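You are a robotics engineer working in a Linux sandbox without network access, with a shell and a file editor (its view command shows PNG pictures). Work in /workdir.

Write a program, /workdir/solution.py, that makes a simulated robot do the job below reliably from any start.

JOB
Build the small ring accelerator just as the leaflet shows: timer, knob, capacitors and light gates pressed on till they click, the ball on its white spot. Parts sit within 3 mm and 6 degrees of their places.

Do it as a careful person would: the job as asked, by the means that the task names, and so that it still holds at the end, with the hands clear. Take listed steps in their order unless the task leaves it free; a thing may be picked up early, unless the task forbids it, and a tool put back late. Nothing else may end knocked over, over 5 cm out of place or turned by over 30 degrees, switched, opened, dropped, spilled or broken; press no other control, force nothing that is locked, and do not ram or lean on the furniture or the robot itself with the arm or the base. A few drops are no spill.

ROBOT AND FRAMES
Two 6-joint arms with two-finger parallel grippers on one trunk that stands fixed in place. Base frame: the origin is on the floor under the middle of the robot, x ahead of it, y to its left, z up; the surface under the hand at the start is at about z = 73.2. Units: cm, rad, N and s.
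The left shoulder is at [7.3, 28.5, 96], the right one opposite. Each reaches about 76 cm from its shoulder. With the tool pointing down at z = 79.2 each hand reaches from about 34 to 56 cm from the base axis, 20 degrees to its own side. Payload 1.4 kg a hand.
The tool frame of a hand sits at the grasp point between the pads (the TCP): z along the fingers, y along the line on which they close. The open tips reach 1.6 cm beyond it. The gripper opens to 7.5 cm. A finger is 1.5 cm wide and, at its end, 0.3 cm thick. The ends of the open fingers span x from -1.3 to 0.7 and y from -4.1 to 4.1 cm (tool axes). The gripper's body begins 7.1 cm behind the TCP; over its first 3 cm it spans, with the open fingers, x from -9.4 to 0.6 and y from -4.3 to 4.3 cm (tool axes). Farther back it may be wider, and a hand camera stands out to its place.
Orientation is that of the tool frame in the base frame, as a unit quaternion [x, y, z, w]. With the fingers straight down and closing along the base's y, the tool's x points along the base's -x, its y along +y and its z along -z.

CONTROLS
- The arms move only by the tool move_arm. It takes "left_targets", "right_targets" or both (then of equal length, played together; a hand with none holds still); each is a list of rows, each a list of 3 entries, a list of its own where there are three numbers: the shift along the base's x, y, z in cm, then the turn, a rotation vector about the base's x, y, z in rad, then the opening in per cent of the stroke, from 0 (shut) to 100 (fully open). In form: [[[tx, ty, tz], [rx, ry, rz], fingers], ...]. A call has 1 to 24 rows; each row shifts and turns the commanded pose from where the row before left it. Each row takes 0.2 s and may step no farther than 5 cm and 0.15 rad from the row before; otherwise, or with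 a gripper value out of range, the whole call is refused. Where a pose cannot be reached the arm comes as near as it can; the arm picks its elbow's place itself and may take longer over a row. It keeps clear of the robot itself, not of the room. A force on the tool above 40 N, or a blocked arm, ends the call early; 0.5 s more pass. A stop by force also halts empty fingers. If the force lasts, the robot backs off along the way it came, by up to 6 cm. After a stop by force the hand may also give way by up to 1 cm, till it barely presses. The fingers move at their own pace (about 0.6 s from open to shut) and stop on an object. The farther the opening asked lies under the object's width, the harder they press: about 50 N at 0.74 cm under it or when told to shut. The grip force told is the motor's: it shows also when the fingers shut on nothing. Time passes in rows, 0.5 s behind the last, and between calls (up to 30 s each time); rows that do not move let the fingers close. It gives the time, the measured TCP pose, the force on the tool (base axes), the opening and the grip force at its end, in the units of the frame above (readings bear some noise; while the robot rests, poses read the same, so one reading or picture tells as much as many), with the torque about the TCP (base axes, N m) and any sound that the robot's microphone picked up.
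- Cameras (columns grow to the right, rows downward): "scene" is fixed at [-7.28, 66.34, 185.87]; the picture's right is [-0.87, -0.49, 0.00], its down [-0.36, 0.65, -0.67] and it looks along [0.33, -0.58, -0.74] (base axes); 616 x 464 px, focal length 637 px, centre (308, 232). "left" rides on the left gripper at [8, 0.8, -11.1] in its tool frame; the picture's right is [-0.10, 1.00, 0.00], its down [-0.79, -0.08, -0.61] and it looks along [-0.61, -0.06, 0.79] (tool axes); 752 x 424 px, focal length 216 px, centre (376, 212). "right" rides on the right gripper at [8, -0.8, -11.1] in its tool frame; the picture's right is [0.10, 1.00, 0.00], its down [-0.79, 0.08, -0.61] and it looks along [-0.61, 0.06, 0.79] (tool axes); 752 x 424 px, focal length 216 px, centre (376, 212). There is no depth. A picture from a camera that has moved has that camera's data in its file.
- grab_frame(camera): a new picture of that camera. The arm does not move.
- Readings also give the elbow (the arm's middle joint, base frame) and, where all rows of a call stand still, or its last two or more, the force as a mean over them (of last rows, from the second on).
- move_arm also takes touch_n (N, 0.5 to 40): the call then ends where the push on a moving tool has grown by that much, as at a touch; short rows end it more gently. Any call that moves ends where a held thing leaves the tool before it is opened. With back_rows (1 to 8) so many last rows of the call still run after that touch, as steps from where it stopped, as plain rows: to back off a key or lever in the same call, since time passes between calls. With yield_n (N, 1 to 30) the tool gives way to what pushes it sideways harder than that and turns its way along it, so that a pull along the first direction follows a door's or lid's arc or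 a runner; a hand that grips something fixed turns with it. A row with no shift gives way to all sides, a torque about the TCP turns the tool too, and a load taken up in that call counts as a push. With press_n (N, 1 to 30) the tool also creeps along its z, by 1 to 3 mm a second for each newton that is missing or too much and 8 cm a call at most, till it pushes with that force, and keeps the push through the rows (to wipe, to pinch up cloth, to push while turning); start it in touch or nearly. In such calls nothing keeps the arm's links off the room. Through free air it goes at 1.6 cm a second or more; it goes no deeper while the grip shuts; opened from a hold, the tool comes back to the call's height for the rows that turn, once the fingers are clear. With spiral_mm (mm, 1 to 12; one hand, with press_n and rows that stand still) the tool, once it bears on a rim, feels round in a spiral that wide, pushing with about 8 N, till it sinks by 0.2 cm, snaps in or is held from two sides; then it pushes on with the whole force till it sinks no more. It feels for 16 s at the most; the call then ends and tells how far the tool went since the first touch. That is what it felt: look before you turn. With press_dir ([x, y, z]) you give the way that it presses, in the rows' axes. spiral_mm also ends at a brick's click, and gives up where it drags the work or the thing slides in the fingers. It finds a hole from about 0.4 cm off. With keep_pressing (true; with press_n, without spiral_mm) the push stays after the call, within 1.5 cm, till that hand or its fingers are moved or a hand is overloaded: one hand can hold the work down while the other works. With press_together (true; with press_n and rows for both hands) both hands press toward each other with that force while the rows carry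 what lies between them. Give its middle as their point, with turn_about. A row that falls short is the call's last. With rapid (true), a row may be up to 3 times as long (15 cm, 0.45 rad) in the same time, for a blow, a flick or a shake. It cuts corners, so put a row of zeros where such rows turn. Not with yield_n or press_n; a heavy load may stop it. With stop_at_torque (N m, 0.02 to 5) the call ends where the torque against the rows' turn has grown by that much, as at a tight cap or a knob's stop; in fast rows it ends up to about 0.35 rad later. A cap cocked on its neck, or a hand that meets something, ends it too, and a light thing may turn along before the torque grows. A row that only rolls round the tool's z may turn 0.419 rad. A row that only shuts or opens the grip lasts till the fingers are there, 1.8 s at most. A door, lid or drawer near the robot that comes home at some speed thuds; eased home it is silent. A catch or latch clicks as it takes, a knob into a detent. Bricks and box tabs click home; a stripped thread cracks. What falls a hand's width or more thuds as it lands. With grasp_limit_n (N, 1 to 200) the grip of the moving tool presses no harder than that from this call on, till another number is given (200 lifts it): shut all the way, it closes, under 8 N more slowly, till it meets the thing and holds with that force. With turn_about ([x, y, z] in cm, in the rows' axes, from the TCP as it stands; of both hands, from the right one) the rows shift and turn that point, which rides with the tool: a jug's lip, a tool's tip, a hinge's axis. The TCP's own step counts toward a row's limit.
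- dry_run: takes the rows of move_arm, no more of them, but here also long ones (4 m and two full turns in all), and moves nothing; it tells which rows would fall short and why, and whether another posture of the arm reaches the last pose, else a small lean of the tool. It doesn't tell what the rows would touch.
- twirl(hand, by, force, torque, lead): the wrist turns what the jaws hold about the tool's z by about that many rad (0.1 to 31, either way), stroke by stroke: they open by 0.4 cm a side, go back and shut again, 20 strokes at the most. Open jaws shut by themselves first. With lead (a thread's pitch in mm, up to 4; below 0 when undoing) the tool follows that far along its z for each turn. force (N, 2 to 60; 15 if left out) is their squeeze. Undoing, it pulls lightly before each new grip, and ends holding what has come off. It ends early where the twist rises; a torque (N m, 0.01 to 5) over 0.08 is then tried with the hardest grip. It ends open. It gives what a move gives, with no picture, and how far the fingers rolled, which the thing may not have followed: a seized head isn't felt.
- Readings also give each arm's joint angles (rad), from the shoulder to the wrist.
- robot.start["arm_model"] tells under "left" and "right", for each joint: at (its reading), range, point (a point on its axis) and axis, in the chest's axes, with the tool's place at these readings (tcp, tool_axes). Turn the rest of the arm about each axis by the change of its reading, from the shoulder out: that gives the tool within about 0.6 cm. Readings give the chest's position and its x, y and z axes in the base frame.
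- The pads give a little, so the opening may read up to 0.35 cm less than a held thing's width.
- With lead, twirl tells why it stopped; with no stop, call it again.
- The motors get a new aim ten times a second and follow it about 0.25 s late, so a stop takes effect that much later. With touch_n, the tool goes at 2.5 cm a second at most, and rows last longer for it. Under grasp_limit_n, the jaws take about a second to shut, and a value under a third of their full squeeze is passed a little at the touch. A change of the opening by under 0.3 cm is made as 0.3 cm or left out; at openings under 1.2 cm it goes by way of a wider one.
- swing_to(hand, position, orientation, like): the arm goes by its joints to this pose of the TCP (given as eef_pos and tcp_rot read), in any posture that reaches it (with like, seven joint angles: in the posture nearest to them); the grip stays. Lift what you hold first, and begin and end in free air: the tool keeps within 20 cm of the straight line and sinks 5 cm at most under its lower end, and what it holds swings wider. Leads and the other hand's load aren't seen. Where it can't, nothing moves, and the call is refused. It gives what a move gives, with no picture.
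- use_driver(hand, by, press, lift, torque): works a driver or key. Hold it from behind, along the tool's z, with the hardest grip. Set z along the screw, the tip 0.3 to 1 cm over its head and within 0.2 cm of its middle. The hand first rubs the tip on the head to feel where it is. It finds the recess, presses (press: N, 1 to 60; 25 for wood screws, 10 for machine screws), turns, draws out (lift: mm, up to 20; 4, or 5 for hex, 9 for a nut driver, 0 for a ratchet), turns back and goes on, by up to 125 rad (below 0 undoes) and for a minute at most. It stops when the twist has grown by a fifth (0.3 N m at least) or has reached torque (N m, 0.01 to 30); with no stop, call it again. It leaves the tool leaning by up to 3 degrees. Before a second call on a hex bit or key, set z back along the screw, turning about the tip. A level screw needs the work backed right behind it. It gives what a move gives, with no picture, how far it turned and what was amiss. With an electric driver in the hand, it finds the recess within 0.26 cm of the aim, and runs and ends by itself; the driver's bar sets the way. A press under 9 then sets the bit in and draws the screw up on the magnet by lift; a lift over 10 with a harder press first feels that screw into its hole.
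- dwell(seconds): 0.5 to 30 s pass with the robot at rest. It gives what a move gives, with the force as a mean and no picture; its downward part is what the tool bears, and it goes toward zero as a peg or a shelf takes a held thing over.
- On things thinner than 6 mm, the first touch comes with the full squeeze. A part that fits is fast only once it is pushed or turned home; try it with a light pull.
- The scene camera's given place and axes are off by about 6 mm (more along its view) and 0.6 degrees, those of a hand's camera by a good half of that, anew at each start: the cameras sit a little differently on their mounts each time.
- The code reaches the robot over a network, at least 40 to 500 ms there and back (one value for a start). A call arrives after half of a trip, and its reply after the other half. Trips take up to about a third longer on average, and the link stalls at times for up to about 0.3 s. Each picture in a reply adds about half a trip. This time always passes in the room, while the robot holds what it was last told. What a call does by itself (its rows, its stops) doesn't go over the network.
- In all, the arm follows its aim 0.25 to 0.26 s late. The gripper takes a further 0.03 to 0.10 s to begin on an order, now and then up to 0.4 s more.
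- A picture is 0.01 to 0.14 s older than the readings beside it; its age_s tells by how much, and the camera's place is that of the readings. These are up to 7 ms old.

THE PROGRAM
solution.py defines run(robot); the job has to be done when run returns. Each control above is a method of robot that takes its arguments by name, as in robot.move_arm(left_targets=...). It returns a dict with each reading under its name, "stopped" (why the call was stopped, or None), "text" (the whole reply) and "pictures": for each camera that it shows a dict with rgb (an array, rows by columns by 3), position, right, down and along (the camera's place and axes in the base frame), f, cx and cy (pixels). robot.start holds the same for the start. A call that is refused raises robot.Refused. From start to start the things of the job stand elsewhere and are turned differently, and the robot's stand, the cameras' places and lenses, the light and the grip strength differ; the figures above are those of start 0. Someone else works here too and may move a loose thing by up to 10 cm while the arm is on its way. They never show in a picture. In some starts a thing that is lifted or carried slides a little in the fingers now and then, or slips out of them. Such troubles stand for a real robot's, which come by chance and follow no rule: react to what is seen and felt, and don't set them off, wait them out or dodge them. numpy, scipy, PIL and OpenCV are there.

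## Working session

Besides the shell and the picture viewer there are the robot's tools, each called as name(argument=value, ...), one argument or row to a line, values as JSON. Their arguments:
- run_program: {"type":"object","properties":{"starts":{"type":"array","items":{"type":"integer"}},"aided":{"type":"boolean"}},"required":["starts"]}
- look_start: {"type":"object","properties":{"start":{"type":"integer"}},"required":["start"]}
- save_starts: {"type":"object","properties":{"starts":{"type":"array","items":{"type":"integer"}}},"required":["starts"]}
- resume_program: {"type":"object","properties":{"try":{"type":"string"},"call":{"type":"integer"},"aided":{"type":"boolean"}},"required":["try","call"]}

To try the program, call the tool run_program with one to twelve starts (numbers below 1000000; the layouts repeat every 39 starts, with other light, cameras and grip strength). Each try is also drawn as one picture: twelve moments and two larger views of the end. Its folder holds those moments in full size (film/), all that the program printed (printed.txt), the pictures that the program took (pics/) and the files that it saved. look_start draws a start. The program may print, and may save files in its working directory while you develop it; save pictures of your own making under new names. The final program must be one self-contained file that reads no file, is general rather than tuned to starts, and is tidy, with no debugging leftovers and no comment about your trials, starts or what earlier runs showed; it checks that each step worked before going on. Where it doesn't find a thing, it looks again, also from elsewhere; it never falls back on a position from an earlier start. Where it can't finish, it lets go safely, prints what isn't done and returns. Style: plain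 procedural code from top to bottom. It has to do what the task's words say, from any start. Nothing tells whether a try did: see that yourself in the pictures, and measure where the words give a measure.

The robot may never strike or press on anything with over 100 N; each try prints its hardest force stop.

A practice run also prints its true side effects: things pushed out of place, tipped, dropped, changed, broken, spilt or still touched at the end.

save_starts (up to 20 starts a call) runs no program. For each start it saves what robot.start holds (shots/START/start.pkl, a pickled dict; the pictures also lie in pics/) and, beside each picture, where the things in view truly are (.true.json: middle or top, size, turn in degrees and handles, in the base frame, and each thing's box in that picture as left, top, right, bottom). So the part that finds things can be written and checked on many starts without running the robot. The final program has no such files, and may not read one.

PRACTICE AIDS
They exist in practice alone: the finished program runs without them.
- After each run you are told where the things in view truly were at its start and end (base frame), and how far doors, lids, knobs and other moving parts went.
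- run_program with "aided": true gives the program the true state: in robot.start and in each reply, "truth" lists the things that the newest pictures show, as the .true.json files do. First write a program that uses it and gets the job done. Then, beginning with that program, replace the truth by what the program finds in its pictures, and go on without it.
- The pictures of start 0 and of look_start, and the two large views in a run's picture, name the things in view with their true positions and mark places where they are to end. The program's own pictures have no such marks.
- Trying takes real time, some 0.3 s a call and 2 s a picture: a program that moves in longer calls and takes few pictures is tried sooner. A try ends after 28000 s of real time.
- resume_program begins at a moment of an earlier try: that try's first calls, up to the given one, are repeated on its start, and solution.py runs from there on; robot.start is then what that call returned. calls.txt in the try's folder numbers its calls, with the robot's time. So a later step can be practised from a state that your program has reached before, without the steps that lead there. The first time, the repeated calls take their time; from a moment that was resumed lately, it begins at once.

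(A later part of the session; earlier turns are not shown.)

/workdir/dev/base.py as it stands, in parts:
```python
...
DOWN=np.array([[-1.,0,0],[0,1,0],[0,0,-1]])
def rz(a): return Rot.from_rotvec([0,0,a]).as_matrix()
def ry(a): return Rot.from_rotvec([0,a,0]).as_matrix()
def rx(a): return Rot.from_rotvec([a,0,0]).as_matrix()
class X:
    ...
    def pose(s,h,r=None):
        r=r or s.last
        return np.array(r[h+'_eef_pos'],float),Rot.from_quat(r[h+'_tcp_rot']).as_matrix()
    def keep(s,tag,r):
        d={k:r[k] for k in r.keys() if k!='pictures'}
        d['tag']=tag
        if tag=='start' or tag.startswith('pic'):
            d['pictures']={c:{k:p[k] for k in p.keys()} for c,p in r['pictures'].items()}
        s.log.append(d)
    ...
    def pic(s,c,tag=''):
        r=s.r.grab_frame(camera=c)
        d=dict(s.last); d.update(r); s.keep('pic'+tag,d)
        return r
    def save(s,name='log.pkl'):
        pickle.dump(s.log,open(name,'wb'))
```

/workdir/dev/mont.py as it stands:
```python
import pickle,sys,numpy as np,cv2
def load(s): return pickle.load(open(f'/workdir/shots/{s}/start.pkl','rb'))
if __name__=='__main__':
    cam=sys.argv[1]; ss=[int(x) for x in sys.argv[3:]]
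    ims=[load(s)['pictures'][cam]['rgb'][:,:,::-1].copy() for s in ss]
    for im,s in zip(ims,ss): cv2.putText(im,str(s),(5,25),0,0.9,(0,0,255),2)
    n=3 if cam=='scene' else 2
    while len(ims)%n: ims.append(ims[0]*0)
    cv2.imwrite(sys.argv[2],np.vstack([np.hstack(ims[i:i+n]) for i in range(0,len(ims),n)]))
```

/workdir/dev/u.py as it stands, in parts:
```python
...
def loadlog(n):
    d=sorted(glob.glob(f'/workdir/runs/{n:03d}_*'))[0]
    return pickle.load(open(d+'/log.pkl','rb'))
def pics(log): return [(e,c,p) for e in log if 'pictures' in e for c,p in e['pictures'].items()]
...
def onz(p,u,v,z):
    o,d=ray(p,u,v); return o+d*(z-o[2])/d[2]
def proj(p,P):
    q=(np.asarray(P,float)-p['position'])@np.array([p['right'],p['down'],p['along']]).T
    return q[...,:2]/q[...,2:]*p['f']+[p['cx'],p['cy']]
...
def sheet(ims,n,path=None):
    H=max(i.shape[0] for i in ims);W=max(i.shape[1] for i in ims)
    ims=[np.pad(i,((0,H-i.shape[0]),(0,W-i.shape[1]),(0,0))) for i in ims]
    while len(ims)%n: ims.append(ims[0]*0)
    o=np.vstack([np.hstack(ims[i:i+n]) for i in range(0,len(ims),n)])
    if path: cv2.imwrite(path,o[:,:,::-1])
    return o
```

View /workdir/v/a.png

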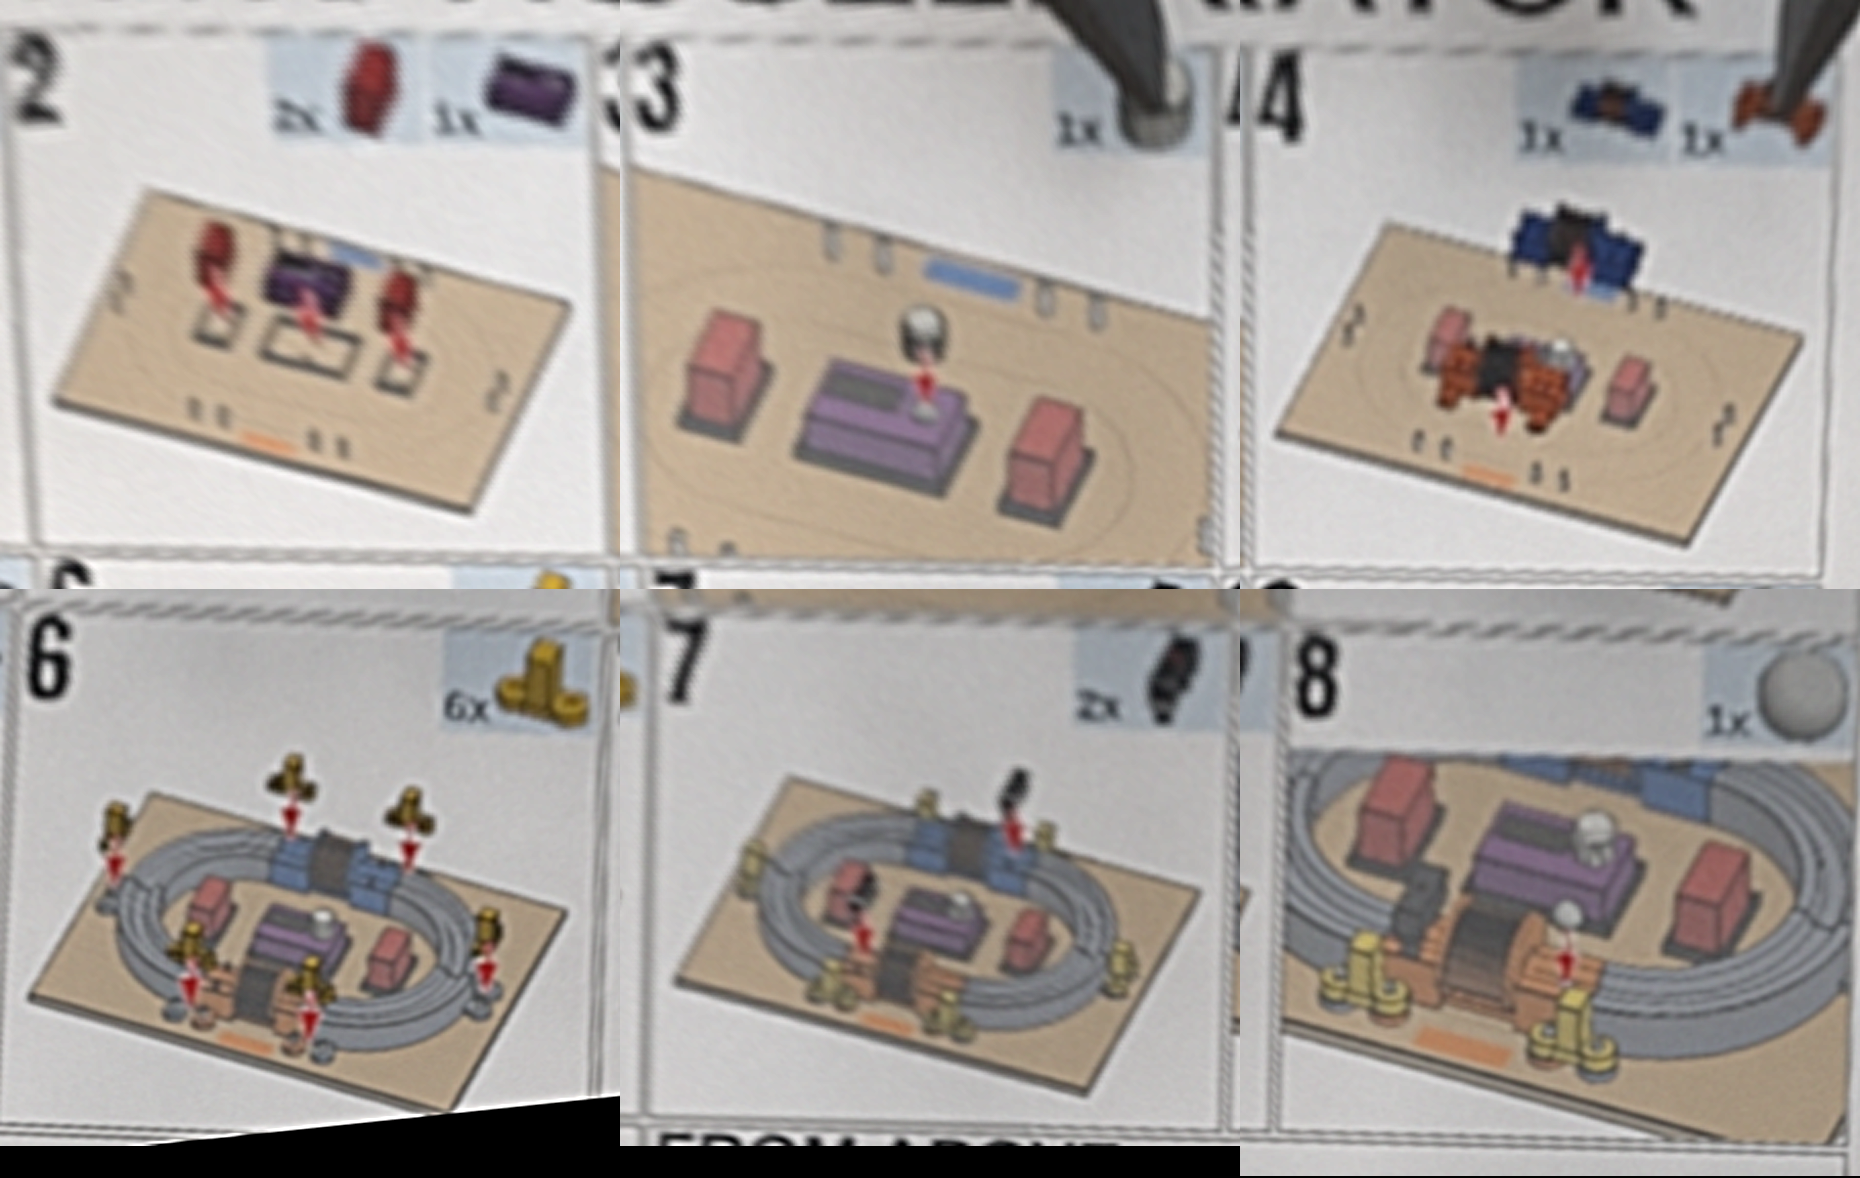

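View /workdir/v/b.png

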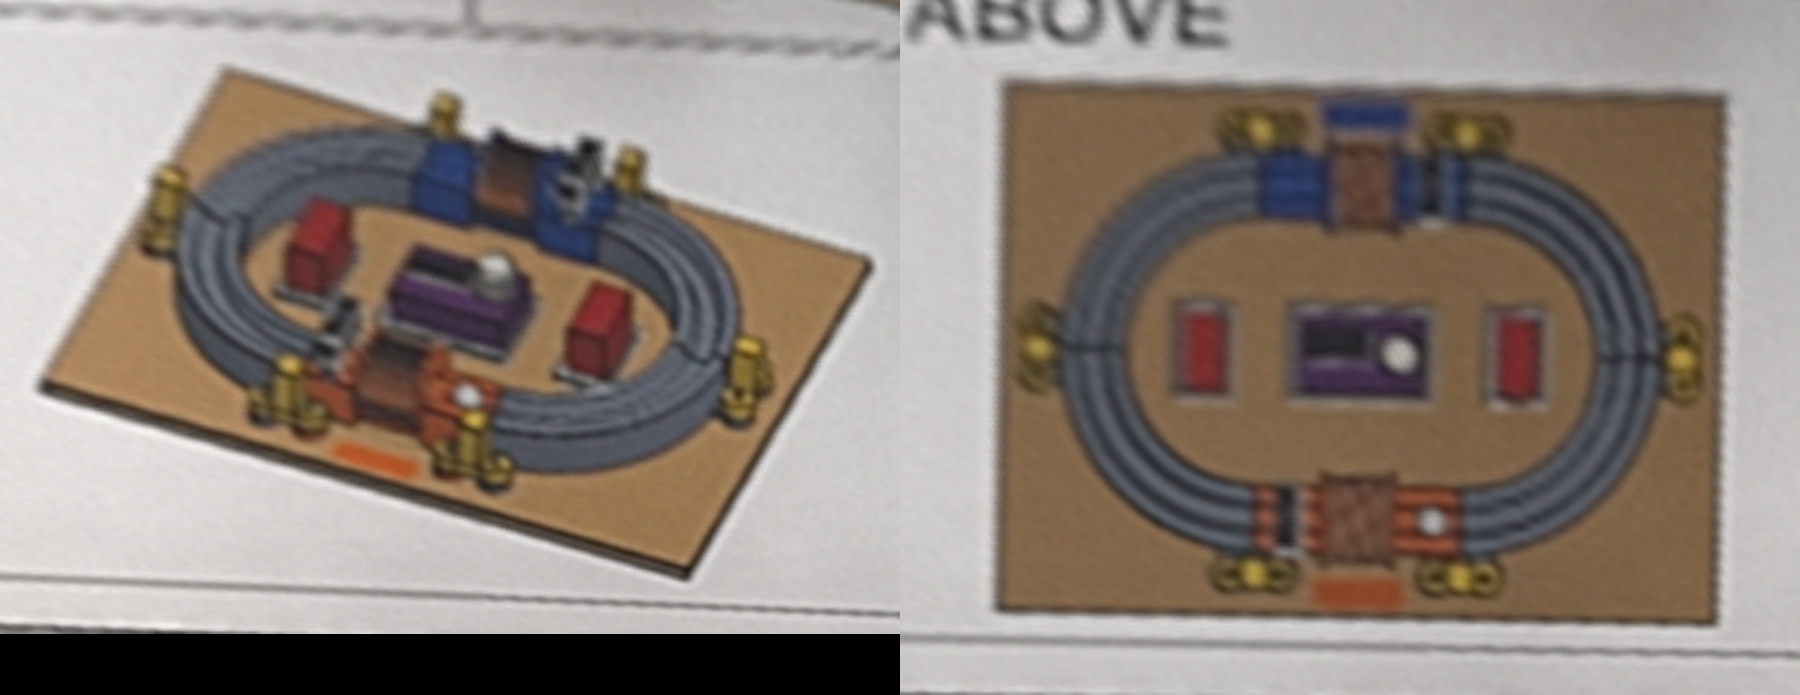

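```bash
cd /workdir
python3 -c "
import sys; sys.path.insert(0,'dev')
from u import *
from mont import load
for s in (0,1,4):
  for h in ('left','right'):
    m=load(s)['arm_model'][h]
    q=np.array(m['at']);P=np.array(m['point']);A=np.array(m['axis']);t=np.array(m['tcp']);R=np.array(m['tool_axes']).T
    # back to zero config
    for i in range(6,-1,-1):
      if i==2: continue
      Q=Rot.from_rotvec(-q[i]*A[i]/np.linalg.norm(A[i])).as_matrix()
      for j in range(i+1,7): P[j]=P[i]+Q@(P[j]-P[i]); A[j]=Q@A[j]
      t=P[i]+Q@(t-P[i]); R=Q@R
    print(s,h,P.round(2).tolist(),A.round(3).tolist(),t,R.round(3).tolist())
"
```

```text
0 left [[6.0, 30.0, -4.09], [8.0, 30.0, 0.0], [8.0, 30.0, 0.0], [8.0, 30.0, 26.4], [2.0, 29.99, 50.9], [-1.95, 30.0, 58.31], [2.0, 26.48, 58.3]] [[0.0, 0.0, -1.0], [0.0, 1.0, 0.0], [0.0, 0.0, 0.0], [0.0, 1.0, -0.0], [0.0, 1.0, -0.0], [-1.0, -0.0, 0.0], [-0.0, 1.0, -0.0]] [ 6.393 13.376 58.297] [[1.0, 0.0, 0.0], [0.0, 0.0, -1.0], [0.0, 1.0, 0.0]]
0 right [[6.0, -30.0, -4.09], [8.0, -30.0, 0.0], [8.0, -30.0, 0.0], [8.0, -30.0, 26.4], [2.0, -30.0, 50.9], [-1.95, -30.0, 58.29], [1.99, -26.47, 58.29]] [[0.0, 0.0, 1.0], [0.0, 1.0, 0.0], [0.0, 0.0, 0.0], [0.0, 1.0, 0.0], [0.0, 1.0, -0.0], [1.0, -0.0, 0.0], [0.0, 1.0, 0.0]] [  6.399 -13.367  58.291] [[1.0, 0.0, 0.0], [-0.0, -0.0, 1.0], [0.0, -1.0, 0.0]]
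1 left [[6.0, 30.0, -4.09], [8.0, 30.0, 0.0], [8.0, 30.0, 0.0], [8.0, 30.0, 26.4], [2.0, 30.0, 50.89], [-1.95, 30.0, 58.29], [2.0, 26.47, 58.29]] [[0.0, 0.0, -1.0], [0.0, 1.0, 0.0], [0.0, 0.0, 0.0], [0.0, 1.0, -0.0], [0.0, 1.0, -0.0], [-1.0, 0.0, -0.0], [0.0, 1.0, 0.0]] [ 6.395 13.372 58.284] [[1.0, 0.0, -0.0], [-0.0, -0.0, -1.0], [-0.0, 1.0, -0.0]]
1 right [[6.0, -30.0, -4.09], [8.0, -29.99, -0.0], [8.0, -29.99, -0.0], [8.0, -30.0, 26.4], [2.0, -29.99, 50.9], [-1.95, -29.99, 58.3], [2.0, -26.46, 58.31]] [[0.0, 0.0, 1.0], [-0.0, 1.0, 0.0], [0.0, 0.0, 0.0], [-0.0, 1.0, 0.0], [-0.0, 1.0, -0.0], [1.0, 0.0, -0.0], [-0.0, 1.0, 0.0]] [  6.396 -13.36   58.306] [[1.0, -0.0, -0.0], [0.0, 0.0, 1.0], [0.0, -1.0, 0.0]]
4 left [[6.0, 30.0, -4.09], [8.0, 30.0, -0.0], [8.0, 30.0, -0.0], [8.0, 30.0, 26.4], [1.99, 30.0, 50.9], [-1.97, 30.0, 58.3], [1.99, 26.48, 58.29]] [[0.0, 0.0, -1.0], [0.0, 1.0, 0.0], [0.0, 0.0, 0.0], [0.0, 1.0, 0.0], [0.0, 1.0, 0.0], [-1.0, 0.0, -0.0], [0.0, 1.0, 0.0]] [ 6.384 13.379 58.297] [[1.0, -0.0, -0.0], [-0.0, -0.0, -1.0], [0.0, 1.0, -0.0]]
4 right [[6.0, -30.0, -4.09], [8.0, -29.99, -0.0], [8.0, -29.99, -0.0], [8.0, -29.99, 26.4], [1.99, -30.0, 50.89], [-1.96, -30.0, 58.29], [1.98, -26.48, 58.3]] [[0.0, 0.0, 1.0], [-0.0, 1.0, 0.0], [0.0, 0.0, 0.0], [-0.0, 1.0, 0.0], [-0.0, 1.0, 0.0], [1.0, 0.0, 0.0], [-0.0, 1.0, -0.0]] [  6.381 -13.371  58.289] [[1.0, -0.0, -0.0], [0.0, -0.0, 1.0], [-0.0, -1.0, -0.0]]
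```

```bash
cd /workdir; cat > dev/kin.py <<'E'
SIDE={'left':-1,'right':1}
LIM=np.array([[-2.58,3.01],[-1.53,2.05],[0.035,3.05],[-1.535,1.535],[0.035,3.10],[-2.059,2.059]])
FORE=np.hypot(6,24.5); FOREA=np.arctan2(6,24.5)
def fk(h,q):
    s=SIDE[h]; R1=rz(s*q[0]); p=np.array([6,-30.*s,96])+R1@[2,0,0]
    p=p+R1@ry(q[1])@[0,0,26.4]; p=p+R1@ry(q[1]+q[2])@[-6,0,24.5]
    R=R1@ry(q[1]+q[2]+q[3]); p=p+R@[0,0,7.4]
    R=R@rx(s*(q[4]-np.pi/2))@rz(s*q[5])
    return p+R@[4.4,0,16.63],R
def ik(h,p,R):
    s=SIDE[h]; W=np.array(p)-R@[4.4,0,16.63]-[6,-30.*s,96]
    a1=np.arctan2(W[1],W[0]); M=rz(-a1)@R
    pitch=np.arctan2(M[0,2],M[2,2])%(2*np.pi); a6=-np.arcsin(np.clip(M[1,2],-1,1)); a7=np.arctan2(M[1,0],M[1,1])
    r=np.hypot(W[0],W[1])-2-7.4*np.sin(pitch); z=W[2]-7.4*np.cos(pitch); d=np.hypot(r,z)
    c=(d*d-26.4**2-FORE**2)/(2*26.4*FORE)
    if abs(c)>1: return None
    e=np.arccos(c); q2=np.arctan2(r,z)-np.arctan2(FORE*np.sin(e),26.4+FORE*np.cos(e)); q4=e+FOREA
    q=np.array([s*a1,q2,q4,pitch-q2-q4,s*a6+np.pi/2,s*a7])
    return q
def margin(h,p,R):
    q=ik(h,p,R)
    if q is None: return -1
    return min((q-LIM[:,0]).min(),(LIM[:,1]-q).min(),q[2]-FOREA-0.25)
def tool(yaw,pitch=0,roll=0): return rz(yaw)@ry(-pitch)@rx(roll)@DOWN
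def joints(r,h): return np.delete(np.array(r[h+'_joint angles']),2)
def mv(x,h,p,R,still=0,**kw):
    # joint-space interpolated move, relative to the measured pose
    q0=joints(x.last,h); q1=ik(h,p,R); p0,R0=x.pose(h)
    n=1
    while True:
        P=[(p0,R0)]+[fk(h,q0+(q1-q0)*k/n) for k in range(1,n+1)]
        rows=[[list(b[0]-a[0]),list(Rot.from_matrix(b[1]@a[1].T).as_rotvec()),x.g[h]] for a,b in zip(P,P[1:])]
        if max(np.linalg.norm(r[0]) for r in rows)<4.5 and max(np.linalg.norm(r[1]) for r in rows)<0.145: break
        n+=1
    rows+=[[[0,0,0],[0,0,0],x.g[h]]]*still
    for i in range(0,len(rows),24):
        r=x.r.move_arm(**{h+'_targets':rows[i:i+24]},**kw); x.last=r; x.keep('move',r)
    pm,Rm=x.pose(h)
    print('mv',h,np.array(p),'err',pm-p,np.degrees(Rot.from_matrix(Rm@R.T).as_rotvec()),'F',r[h+'_ft_force'],r['stopped'],[l for l in r['text'].split('\n') if 'reach' in l])
    return r
E
cat > dev/t.py <<'E'
exec(open('/workdir/dev/base.py').read()); exec(open('/workdir/dev/kin.py').read())
from u import *
for e in loadlog(4):
  if e['tag']=='move':
    for h in ('right','left'):
      q=joints(e,h); p,R=fk(h,q); Rm=Rot.from_quat(e[h+'_tcp_rot']).as_matrix()
      print(h,p-e[h+'_eef_pos'],np.degrees(Rot.from_matrix(R@Rm.T).as_rotvec()),ik(h,p,R)-q)
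E
cd dev; python3 t.py | head -8; cd ..; python3 -c "
import sys; sys.path.insert(0,'dev')
from u import *
P=pics(loadlog(3))
s=P[6][2]
cv2.imwrite('v/a.png',cv2.resize(s['rgb'][120:320,420:616,::-1],None,fx=4,fy=4,interpolation=cv2.INTER_CUBIC))
"
```

```text
right [ 0.01  -0.006 -0.027] [-0.012  0.023 -0.114] [ 0.  0. -0.  0.  0.  0.]
left [ 0.017 -0.027  0.004] [0.008 0.038 0.003] [-0.  0. -0.  0.  0. -0.]
right [-0.004 -0.012  0.009] [0.001 0.013 0.001] [ 0.  0.  0. -0.  0.  0.]
left [-0.003  0.013  0.004] [0.008 0.038 0.003] [-0.  0. -0.  0.  0. -0.]
right [-0.017 -0.057  0.063] [-0.055 -0.059 -0.095] [ 0.  0. -0.  0.  0.  0.]
left [-0.003  0.013  0.004] [0.008 0.038 0.003] [-0.  0. -0.  0.  0. -0.]
right [ 0.009 -0.023  0.092] [ 0.015 -0.097 -0.048] [-0. -0.  0.  0.  0. -0.]
left [-0.003  0.003  0.004] [0.008 0.038 0.003] [-0.  0. -0.  0.  0. -0.]
```

View /workdir/v/a.png

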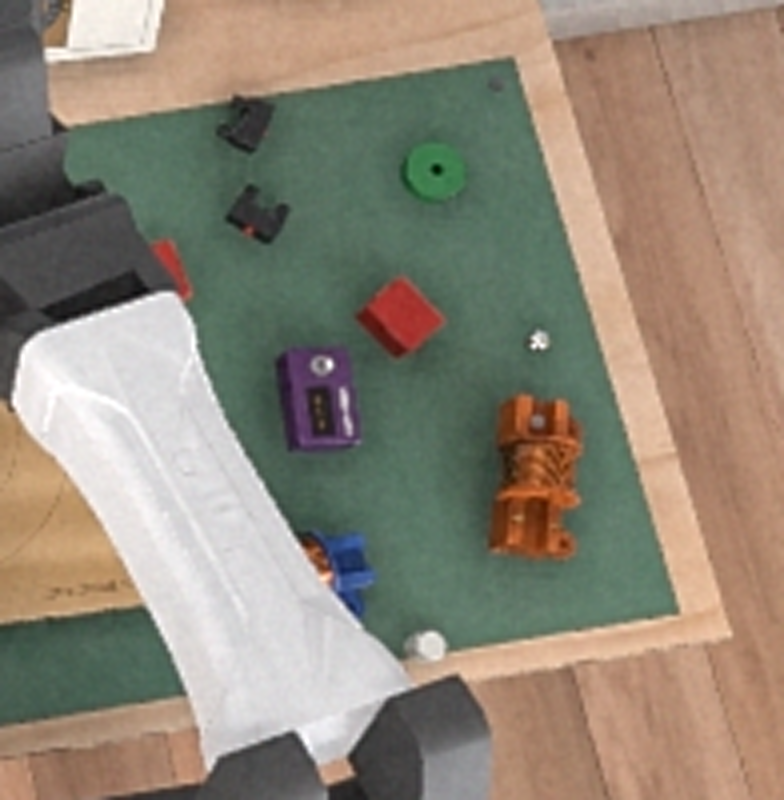

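```bash
cd /workdir; python3 -c "
import sys; sys.path.insert(0,'dev')
from u import *
s=pics(loadlog(3))[6][2]
for n,u,v in (('timer',320,398),('cap',400,317),('knob',427,645),('green',434,171),('dot',496,84),('ball',539,340)): print(n,onz(s,420+u/4,120+v/4,74.5))
"
cat > dev/e1.py <<'E'
CAMP={'left':np.array([8,0.8,-11.1]),'right':np.array([8,-0.8,-11.1])}
def view(x,h,P,yaw,pitch,ztcp=81,ang=0.28,tag='',side=0):
    R=tool(yaw,pitch); d=R@[-np.sin(ang),side,np.cos(ang)]
    zc=ztcp+(R@CAMP[h])[2]
    c=np.array(P)-d*(P[2]-zc)/d[2]; p=c-R@CAMP[h]
    if margin(h,p,R)<0.05 or c[0]<19 or p[0]>62: return False
    pm,_=x.pose(h)
    if pm[2]<84: mv(x,h,pm+[0,0,3],x.pose(h)[1]) if ik(h,pm+[0,0,3],x.pose(h)[1]) is not None else None
    mv(x,h,p,R,still=1); x.pic(h,tag); return True
def run(robot):
    x=X(robot)
    T=[('right','blue',[27.4,-49.7,75]),('right','knob',[23.6,-58.5,74]),('right','orange',[31.6,-67.2,75]),('right','ball',[40.6,-70,74]),('right','timer',[38.7,-55.6,74.5]),('right','cap',[43.3,-62,74]),('right','gate',[52.2,-54.2,74]),
       ('left','curve',[33.7,9.4,74.5]),('left','clip',[40,22.9,74.5])]
    for h,n,P in T:
        az=np.arctan2(P[1]+30*SIDE[h],P[0]-6)
        for dy,pt in ((-1.7,0.6),(-1.6,0),(-0.8,0.6),(0,0),(0,0.7),(0.8,0.6),(1.6,0),(1.7,0.6),(2.0,0.1)):
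            view(x,h,P,az+dy,pt,tag=n)
        if n=='gate': mv(x,'right',[30,-45,90],tool(0))
    mv(x,'left',[30,25,92],tool(0))
    for P in ([41,-24,74.4],[33,-24,74.4],[49,-24,74.4],[41,-35,74.4],[41,-12,74.4]):
        for dy,pt,z in ((-1.3,0.5,80),(0,0,80),(0,0.5,80),(0,0,90),(1.3,0.5,80),(1.5,0,80)):
            view(x,'right',P,dy,pt,ztcp=z,tag='board')
    x.save()
E
cat dev/base.py dev/kin.py dev/e1.py > solution.py
```

```text
timer [ 38.586 -55.698  74.5  ]
cap [ 43.049 -62.243  74.5  ]
knob [ 21.89  -58.294  74.5  ]
green [ 52.522 -67.129  74.5  ]
dot [ 57.872 -72.899  74.5  ]
ball [ 40.049 -70.782  74.5  ]
```

run_program(
  starts=[4],
  aided=true,
)

```text
start 4: the program ran to its end; ended at 319 s after 278 calls; force stops 0; side effects: none; picture: runs/005_start4/film.png
truly, at the start (base frame, cm): ring board middle [41.2, -23.7, 74.7], turned -92.0 degrees; track curve middle [23.9, 3.7, 74.5], turned 179.0 degrees; track curve middle [33.7, 9.4, 74.5], turned -160.0 degrees; track curve middle [46.9, 7.6, 74.5], turned -3.0 degrees; track curve middle [58.8, 4.4, 74.5], turned -143.0 degrees; orange coil stage middle [31.6, -67.2, 75.6], turned -20.0 degrees; blue coil stage middle [27.4, -49.7, 75.6], turned -88.0 degrees; lock clip middle [25.6, 23.1, 74.9], turned -73.0 degrees; lock clip middle [40.0, 22.9, 74.9], turned -111.0 degrees; lock clip middle [34.6, 26.0, 74.8], turned 150.0 degrees; lock clip middle [51.2, 22.8, 74.9], turned -36.0 degrees; lock clip middle [51.3, 28.8, 74.7], turned 165.0 degrees; lock clip middle [58.6, 22.4, 74.9], turned 58.0 degrees; running ball middle [40.6, -70.0, 73.9], turned -163.0 degrees; light gate middle [52.2, -54.2, 73.9], turned -43.0 degrees; light gate middle [58.7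, -54.8, 73.9], turned 54.0 degrees
truly, at the end (base frame, cm): ring board middle [41.2, -23.7, 74.7], turned -92.0 degrees; track curve middle [23.9, 3.7, 74.5], turned 179.0 degrees; track curve middle [33.7, 9.4, 74.5], turned -160.0 degrees; track curve middle [46.9, 7.6, 74.5], turned -3.0 degrees; track curve middle [58.8, 4.4, 74.5], turned -143.0 degrees; orange coil stage middle [31.6, -67.2, 75.6], turned -20.0 degrees; blue coil stage middle [28.4, -56.4, 75.6], turned -96.0 degrees; lock clip middle [25.6, 23.1, 74.9], turned -73.0 degrees; lock clip middle [40.0, 22.9, 74.9], turned -111.0 degrees; lock clip middle [34.6, 26.0, 74.8], turned 150.0 degrees; lock clip middle [51.2, 22.8, 74.9], turned -36.0 degrees; lock clip middle [51.3, 28.8, 74.7], turned 165.0 degrees; lock clip middle [58.6, 22.4, 74.9], turned 58.0 degrees; light gate middle [52.2, -54.2, 73.9], turned -43.0 degrees; light gate middle [58.7, -54.8, 73.9], turned 54.0 degrees; film capacitor middle [48.8, -46.0, 74.3], turned 97.0 degrees
 -1.0] None []
mv right [ 48.428 -20.754  80.   ] err [0.122 0.064 0.56 ] [ 0.139 -0.653  0.168] F [-0.7, -0.2, -0.5] None []
mv right [ 48.55 -20.69  83.56] err [-0.15 -0.09 -0.45] [-0.14   0.653  0.   ] F [-0.1, 0.1, -1.0] None []
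mv right [ 42.028 -35.711  80.   ] err [0.012 0.041 0.06 ] [0.03  0.798 0.385] F [1.3, 0.4, -0.6] None []
mv right [ 42.04 -35.67  83.06] err [-0.12  0.09 -0.11] [ 0.142 -0.319 -0.338] F [0.3, 0.6, -0.7] None []
mv right [ 44.198 -34.2    80.   ] err [ 0.252 -0.04   0.47 ] [-0.115 -0.458 -0.344] F [-1.5, 0.0, -0.3] None []
mv right [ 44.45 -34.24  83.47] err [-0.09 -0.01 -0.58] [ 0.002  0.688 -0.001] F [-0.9, -0.1, -0.4] None []
mv right [ 41.96 -34.2   80.  ] err [-0.01  0.03  0.24] [ 0.165 -0.647  0.279] F [2.4, 0.2, -1.3] None []
mv right [ 41.95 -34.17  83.24] err [-0.05  0.03  0.02] [-0.     0.111  0.   ] F [0.2, 0.0, -0.1] None []
mv right [ 41.322 -34.2    90.   ] err [-0.172 -0.09   0.31 ] [ 0.    -0.115  0.   ] F [-1.1, -0.5, -0.2] None []
mv right [ 40.486 -33.861  80.   ] err [ 0.324 -0.079 -0.17 ] [-0.115  0.173  0.118] F [1.7, -0.3, -0.8] None []
mv right [ 40.81 -33.94  82.83] err [ 0.   -0.05 -0.2 ] [0. 0. 0.] F [-0.2, -0.3, -1.0] None []
mv right [ 40.428 -31.754  80.   ] err [0.072 0.004 0.35 ] [ 0.229 -0.414 -0.078] F [0.1, 0.1, 0.1] None []
mv right [ 40.5  -31.75  83.35] err [-0.17  0.05 -0.25] [-0.061  0.57   0.001] F [0.5, 0.3, -0.8] None []
mv right [ 42.028 -12.711  80.   ] err [0.062 0.001 0.14 ] [ 0.117  0.311 -0.246] F [-0.3, -0.8, 0.9] None []
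mv right [ 42.09 -12.71  83.14] err [-0.13 -0.1  -0.19] [-0.352  0.548  0.031] F [-1.9, -1.7, -0.5] None []
mv right [ 44.198 -11.2    80.   ] err [0.102 0.09  0.25 ] [ 0.458 -0.344 -0.344] F [-0.3, -0.6, 0.0] None []
mv right [ 44.3  -11.11  83.25] err [-0.07 -0.2  -0.61] [-0.227  0.689 -0.113] F [-3.5, -0.7, -0.1] None []
mv right [ 41.96 -11.2   80.  ] err [0.15 0.17 0.31] [0.137 0.047 0.39 ] F [2.9, 1.2, -1.0] None []
mv right [ 42.11 -11.03  83.31] err [-0.02 -0.04  0.03] [-0.083 -0.    -0.139] F [0.0, -1.7, -1.3] None []
mv right [ 41.322 -11.2    90.   ] err [-0.182  0.19   0.37 ] [ 0.229 -0.573  0.344] F [-1.1, -0.4, -0.2] None []
mv right [ 40.486 -10.861  80.   ] err [-0.016 -0.089 -0.38 ] [-0.677  0.271 -0.3  ] F [-0.8, 0.0, -0.7] None []
mv right [ 40.47 -10.95  82.62] err [-0.02 -0.15  0.  ] [ 0.067 -0.089 -0.017] F [-1.5, 0.0, -0.7] None []
mv right [40.428 -8.754 80.   ] err [0.132 0.114 0.36 ] [ 0.732  0.055 -0.078] F [-0.6, -1.0, -0.4] None []
```

```bash
cd /workdir; cat > dev/crops.py <<'E'
import sys
from u import *
P=pics(loadlog(5))
T=dict(blue=[28.4,-56.4,75],knob=[21.9,-58.3,74],orange=[31.6,-67.2,75],ball=[40.6,-70,74],timer=[38.7,-55.6,74.5],cap=[43.3,-62,74],gate=[52.2,-54.2,74],curve=[33.7,9.4,74.5],clip=[40,22.9,74.5])
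def crops(n,w,z,sel=None):
    out=[]
    for i,(e,c,p) in enumerate(P):
        if e['tag']=='pic'+n:
            u,v=proj(p,T[n]); a=cv2.getRectSubPix(p['rgb'],w,(float(u),float(v)))
            a=cv2.resize(a,None,fx=z,fy=z,interpolation=cv2.INTER_CUBIC)[::-1,::-1].copy()
            cv2.putText(a,str(i),(5,20),0,.7,(255,255,0),2); out.append(a)
    return out if sel is None else [out[i] for i in sel if i<len(out)]
if __name__=='__main__':
    sheet(crops('orange',(200,160),2.7),3,'../v/a.png')
    sheet(crops('gate',(90,80),4)+crops('timer',(120,106),3),5,'../v/b.png')
E
cd dev; python3 crops.py
```

```text
(no output)
```

View /workdir/v/a.png

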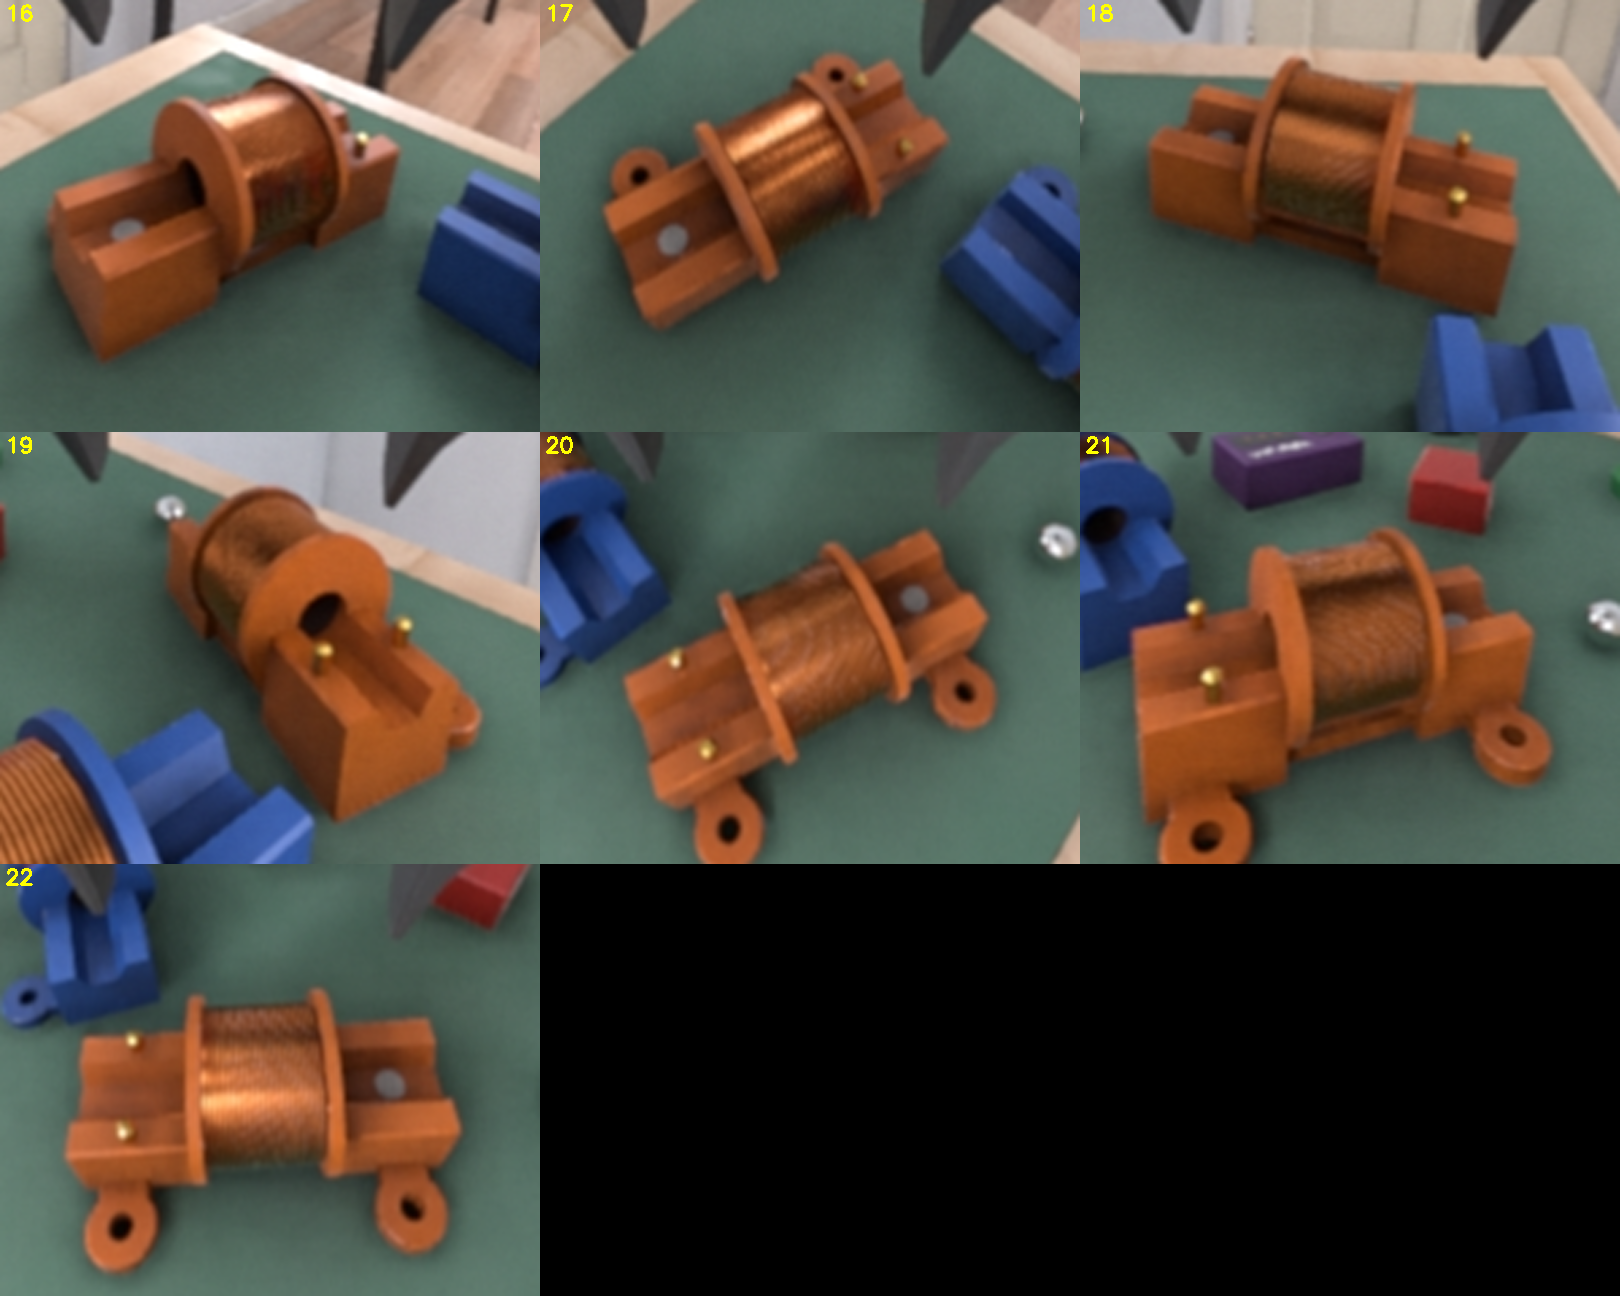

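View /workdir/v/b.png

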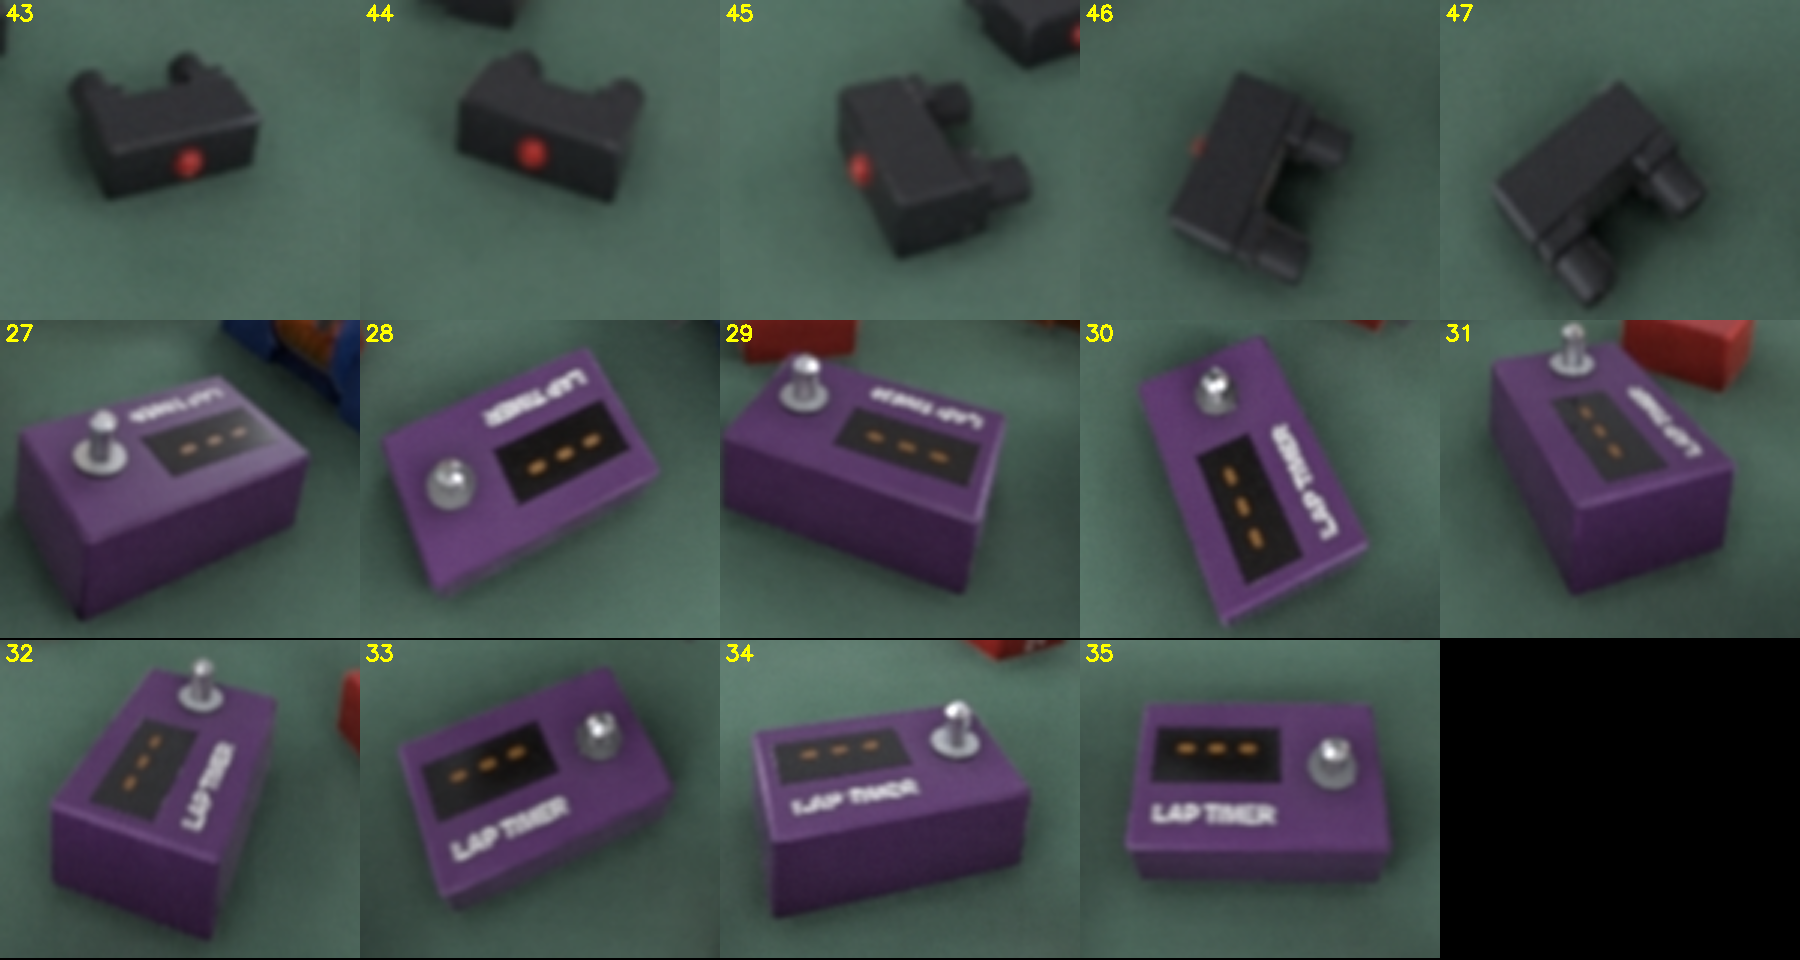

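```bash
cd /workdir/dev; python3 -c "
from crops import *
sheet(crops('cap',(110,100),2.7,[0,1,2,3,4,5])+crops('knob',(66,60),4.5,[0,1,2,3])+crops('ball',(66,60),4.5,[0,1])+crops('clip',(82,75),3.6,[0,1,2,3,4,5]),6,'../v/a.png')
b=[p['rgb'][::-1,::-1] for e,c,p in P if e['tag']=='picboard']
print(len(b))
sheet([cv2.resize(b[i][170:,130:620],None,fx=1.8,fy=1.8,interpolation=cv2.INTER_CUBIC) for i in (2,7)]+crops('curve',(294,170),3,[3,6]),2,'../v/b.png')
"
```

```text
30
```

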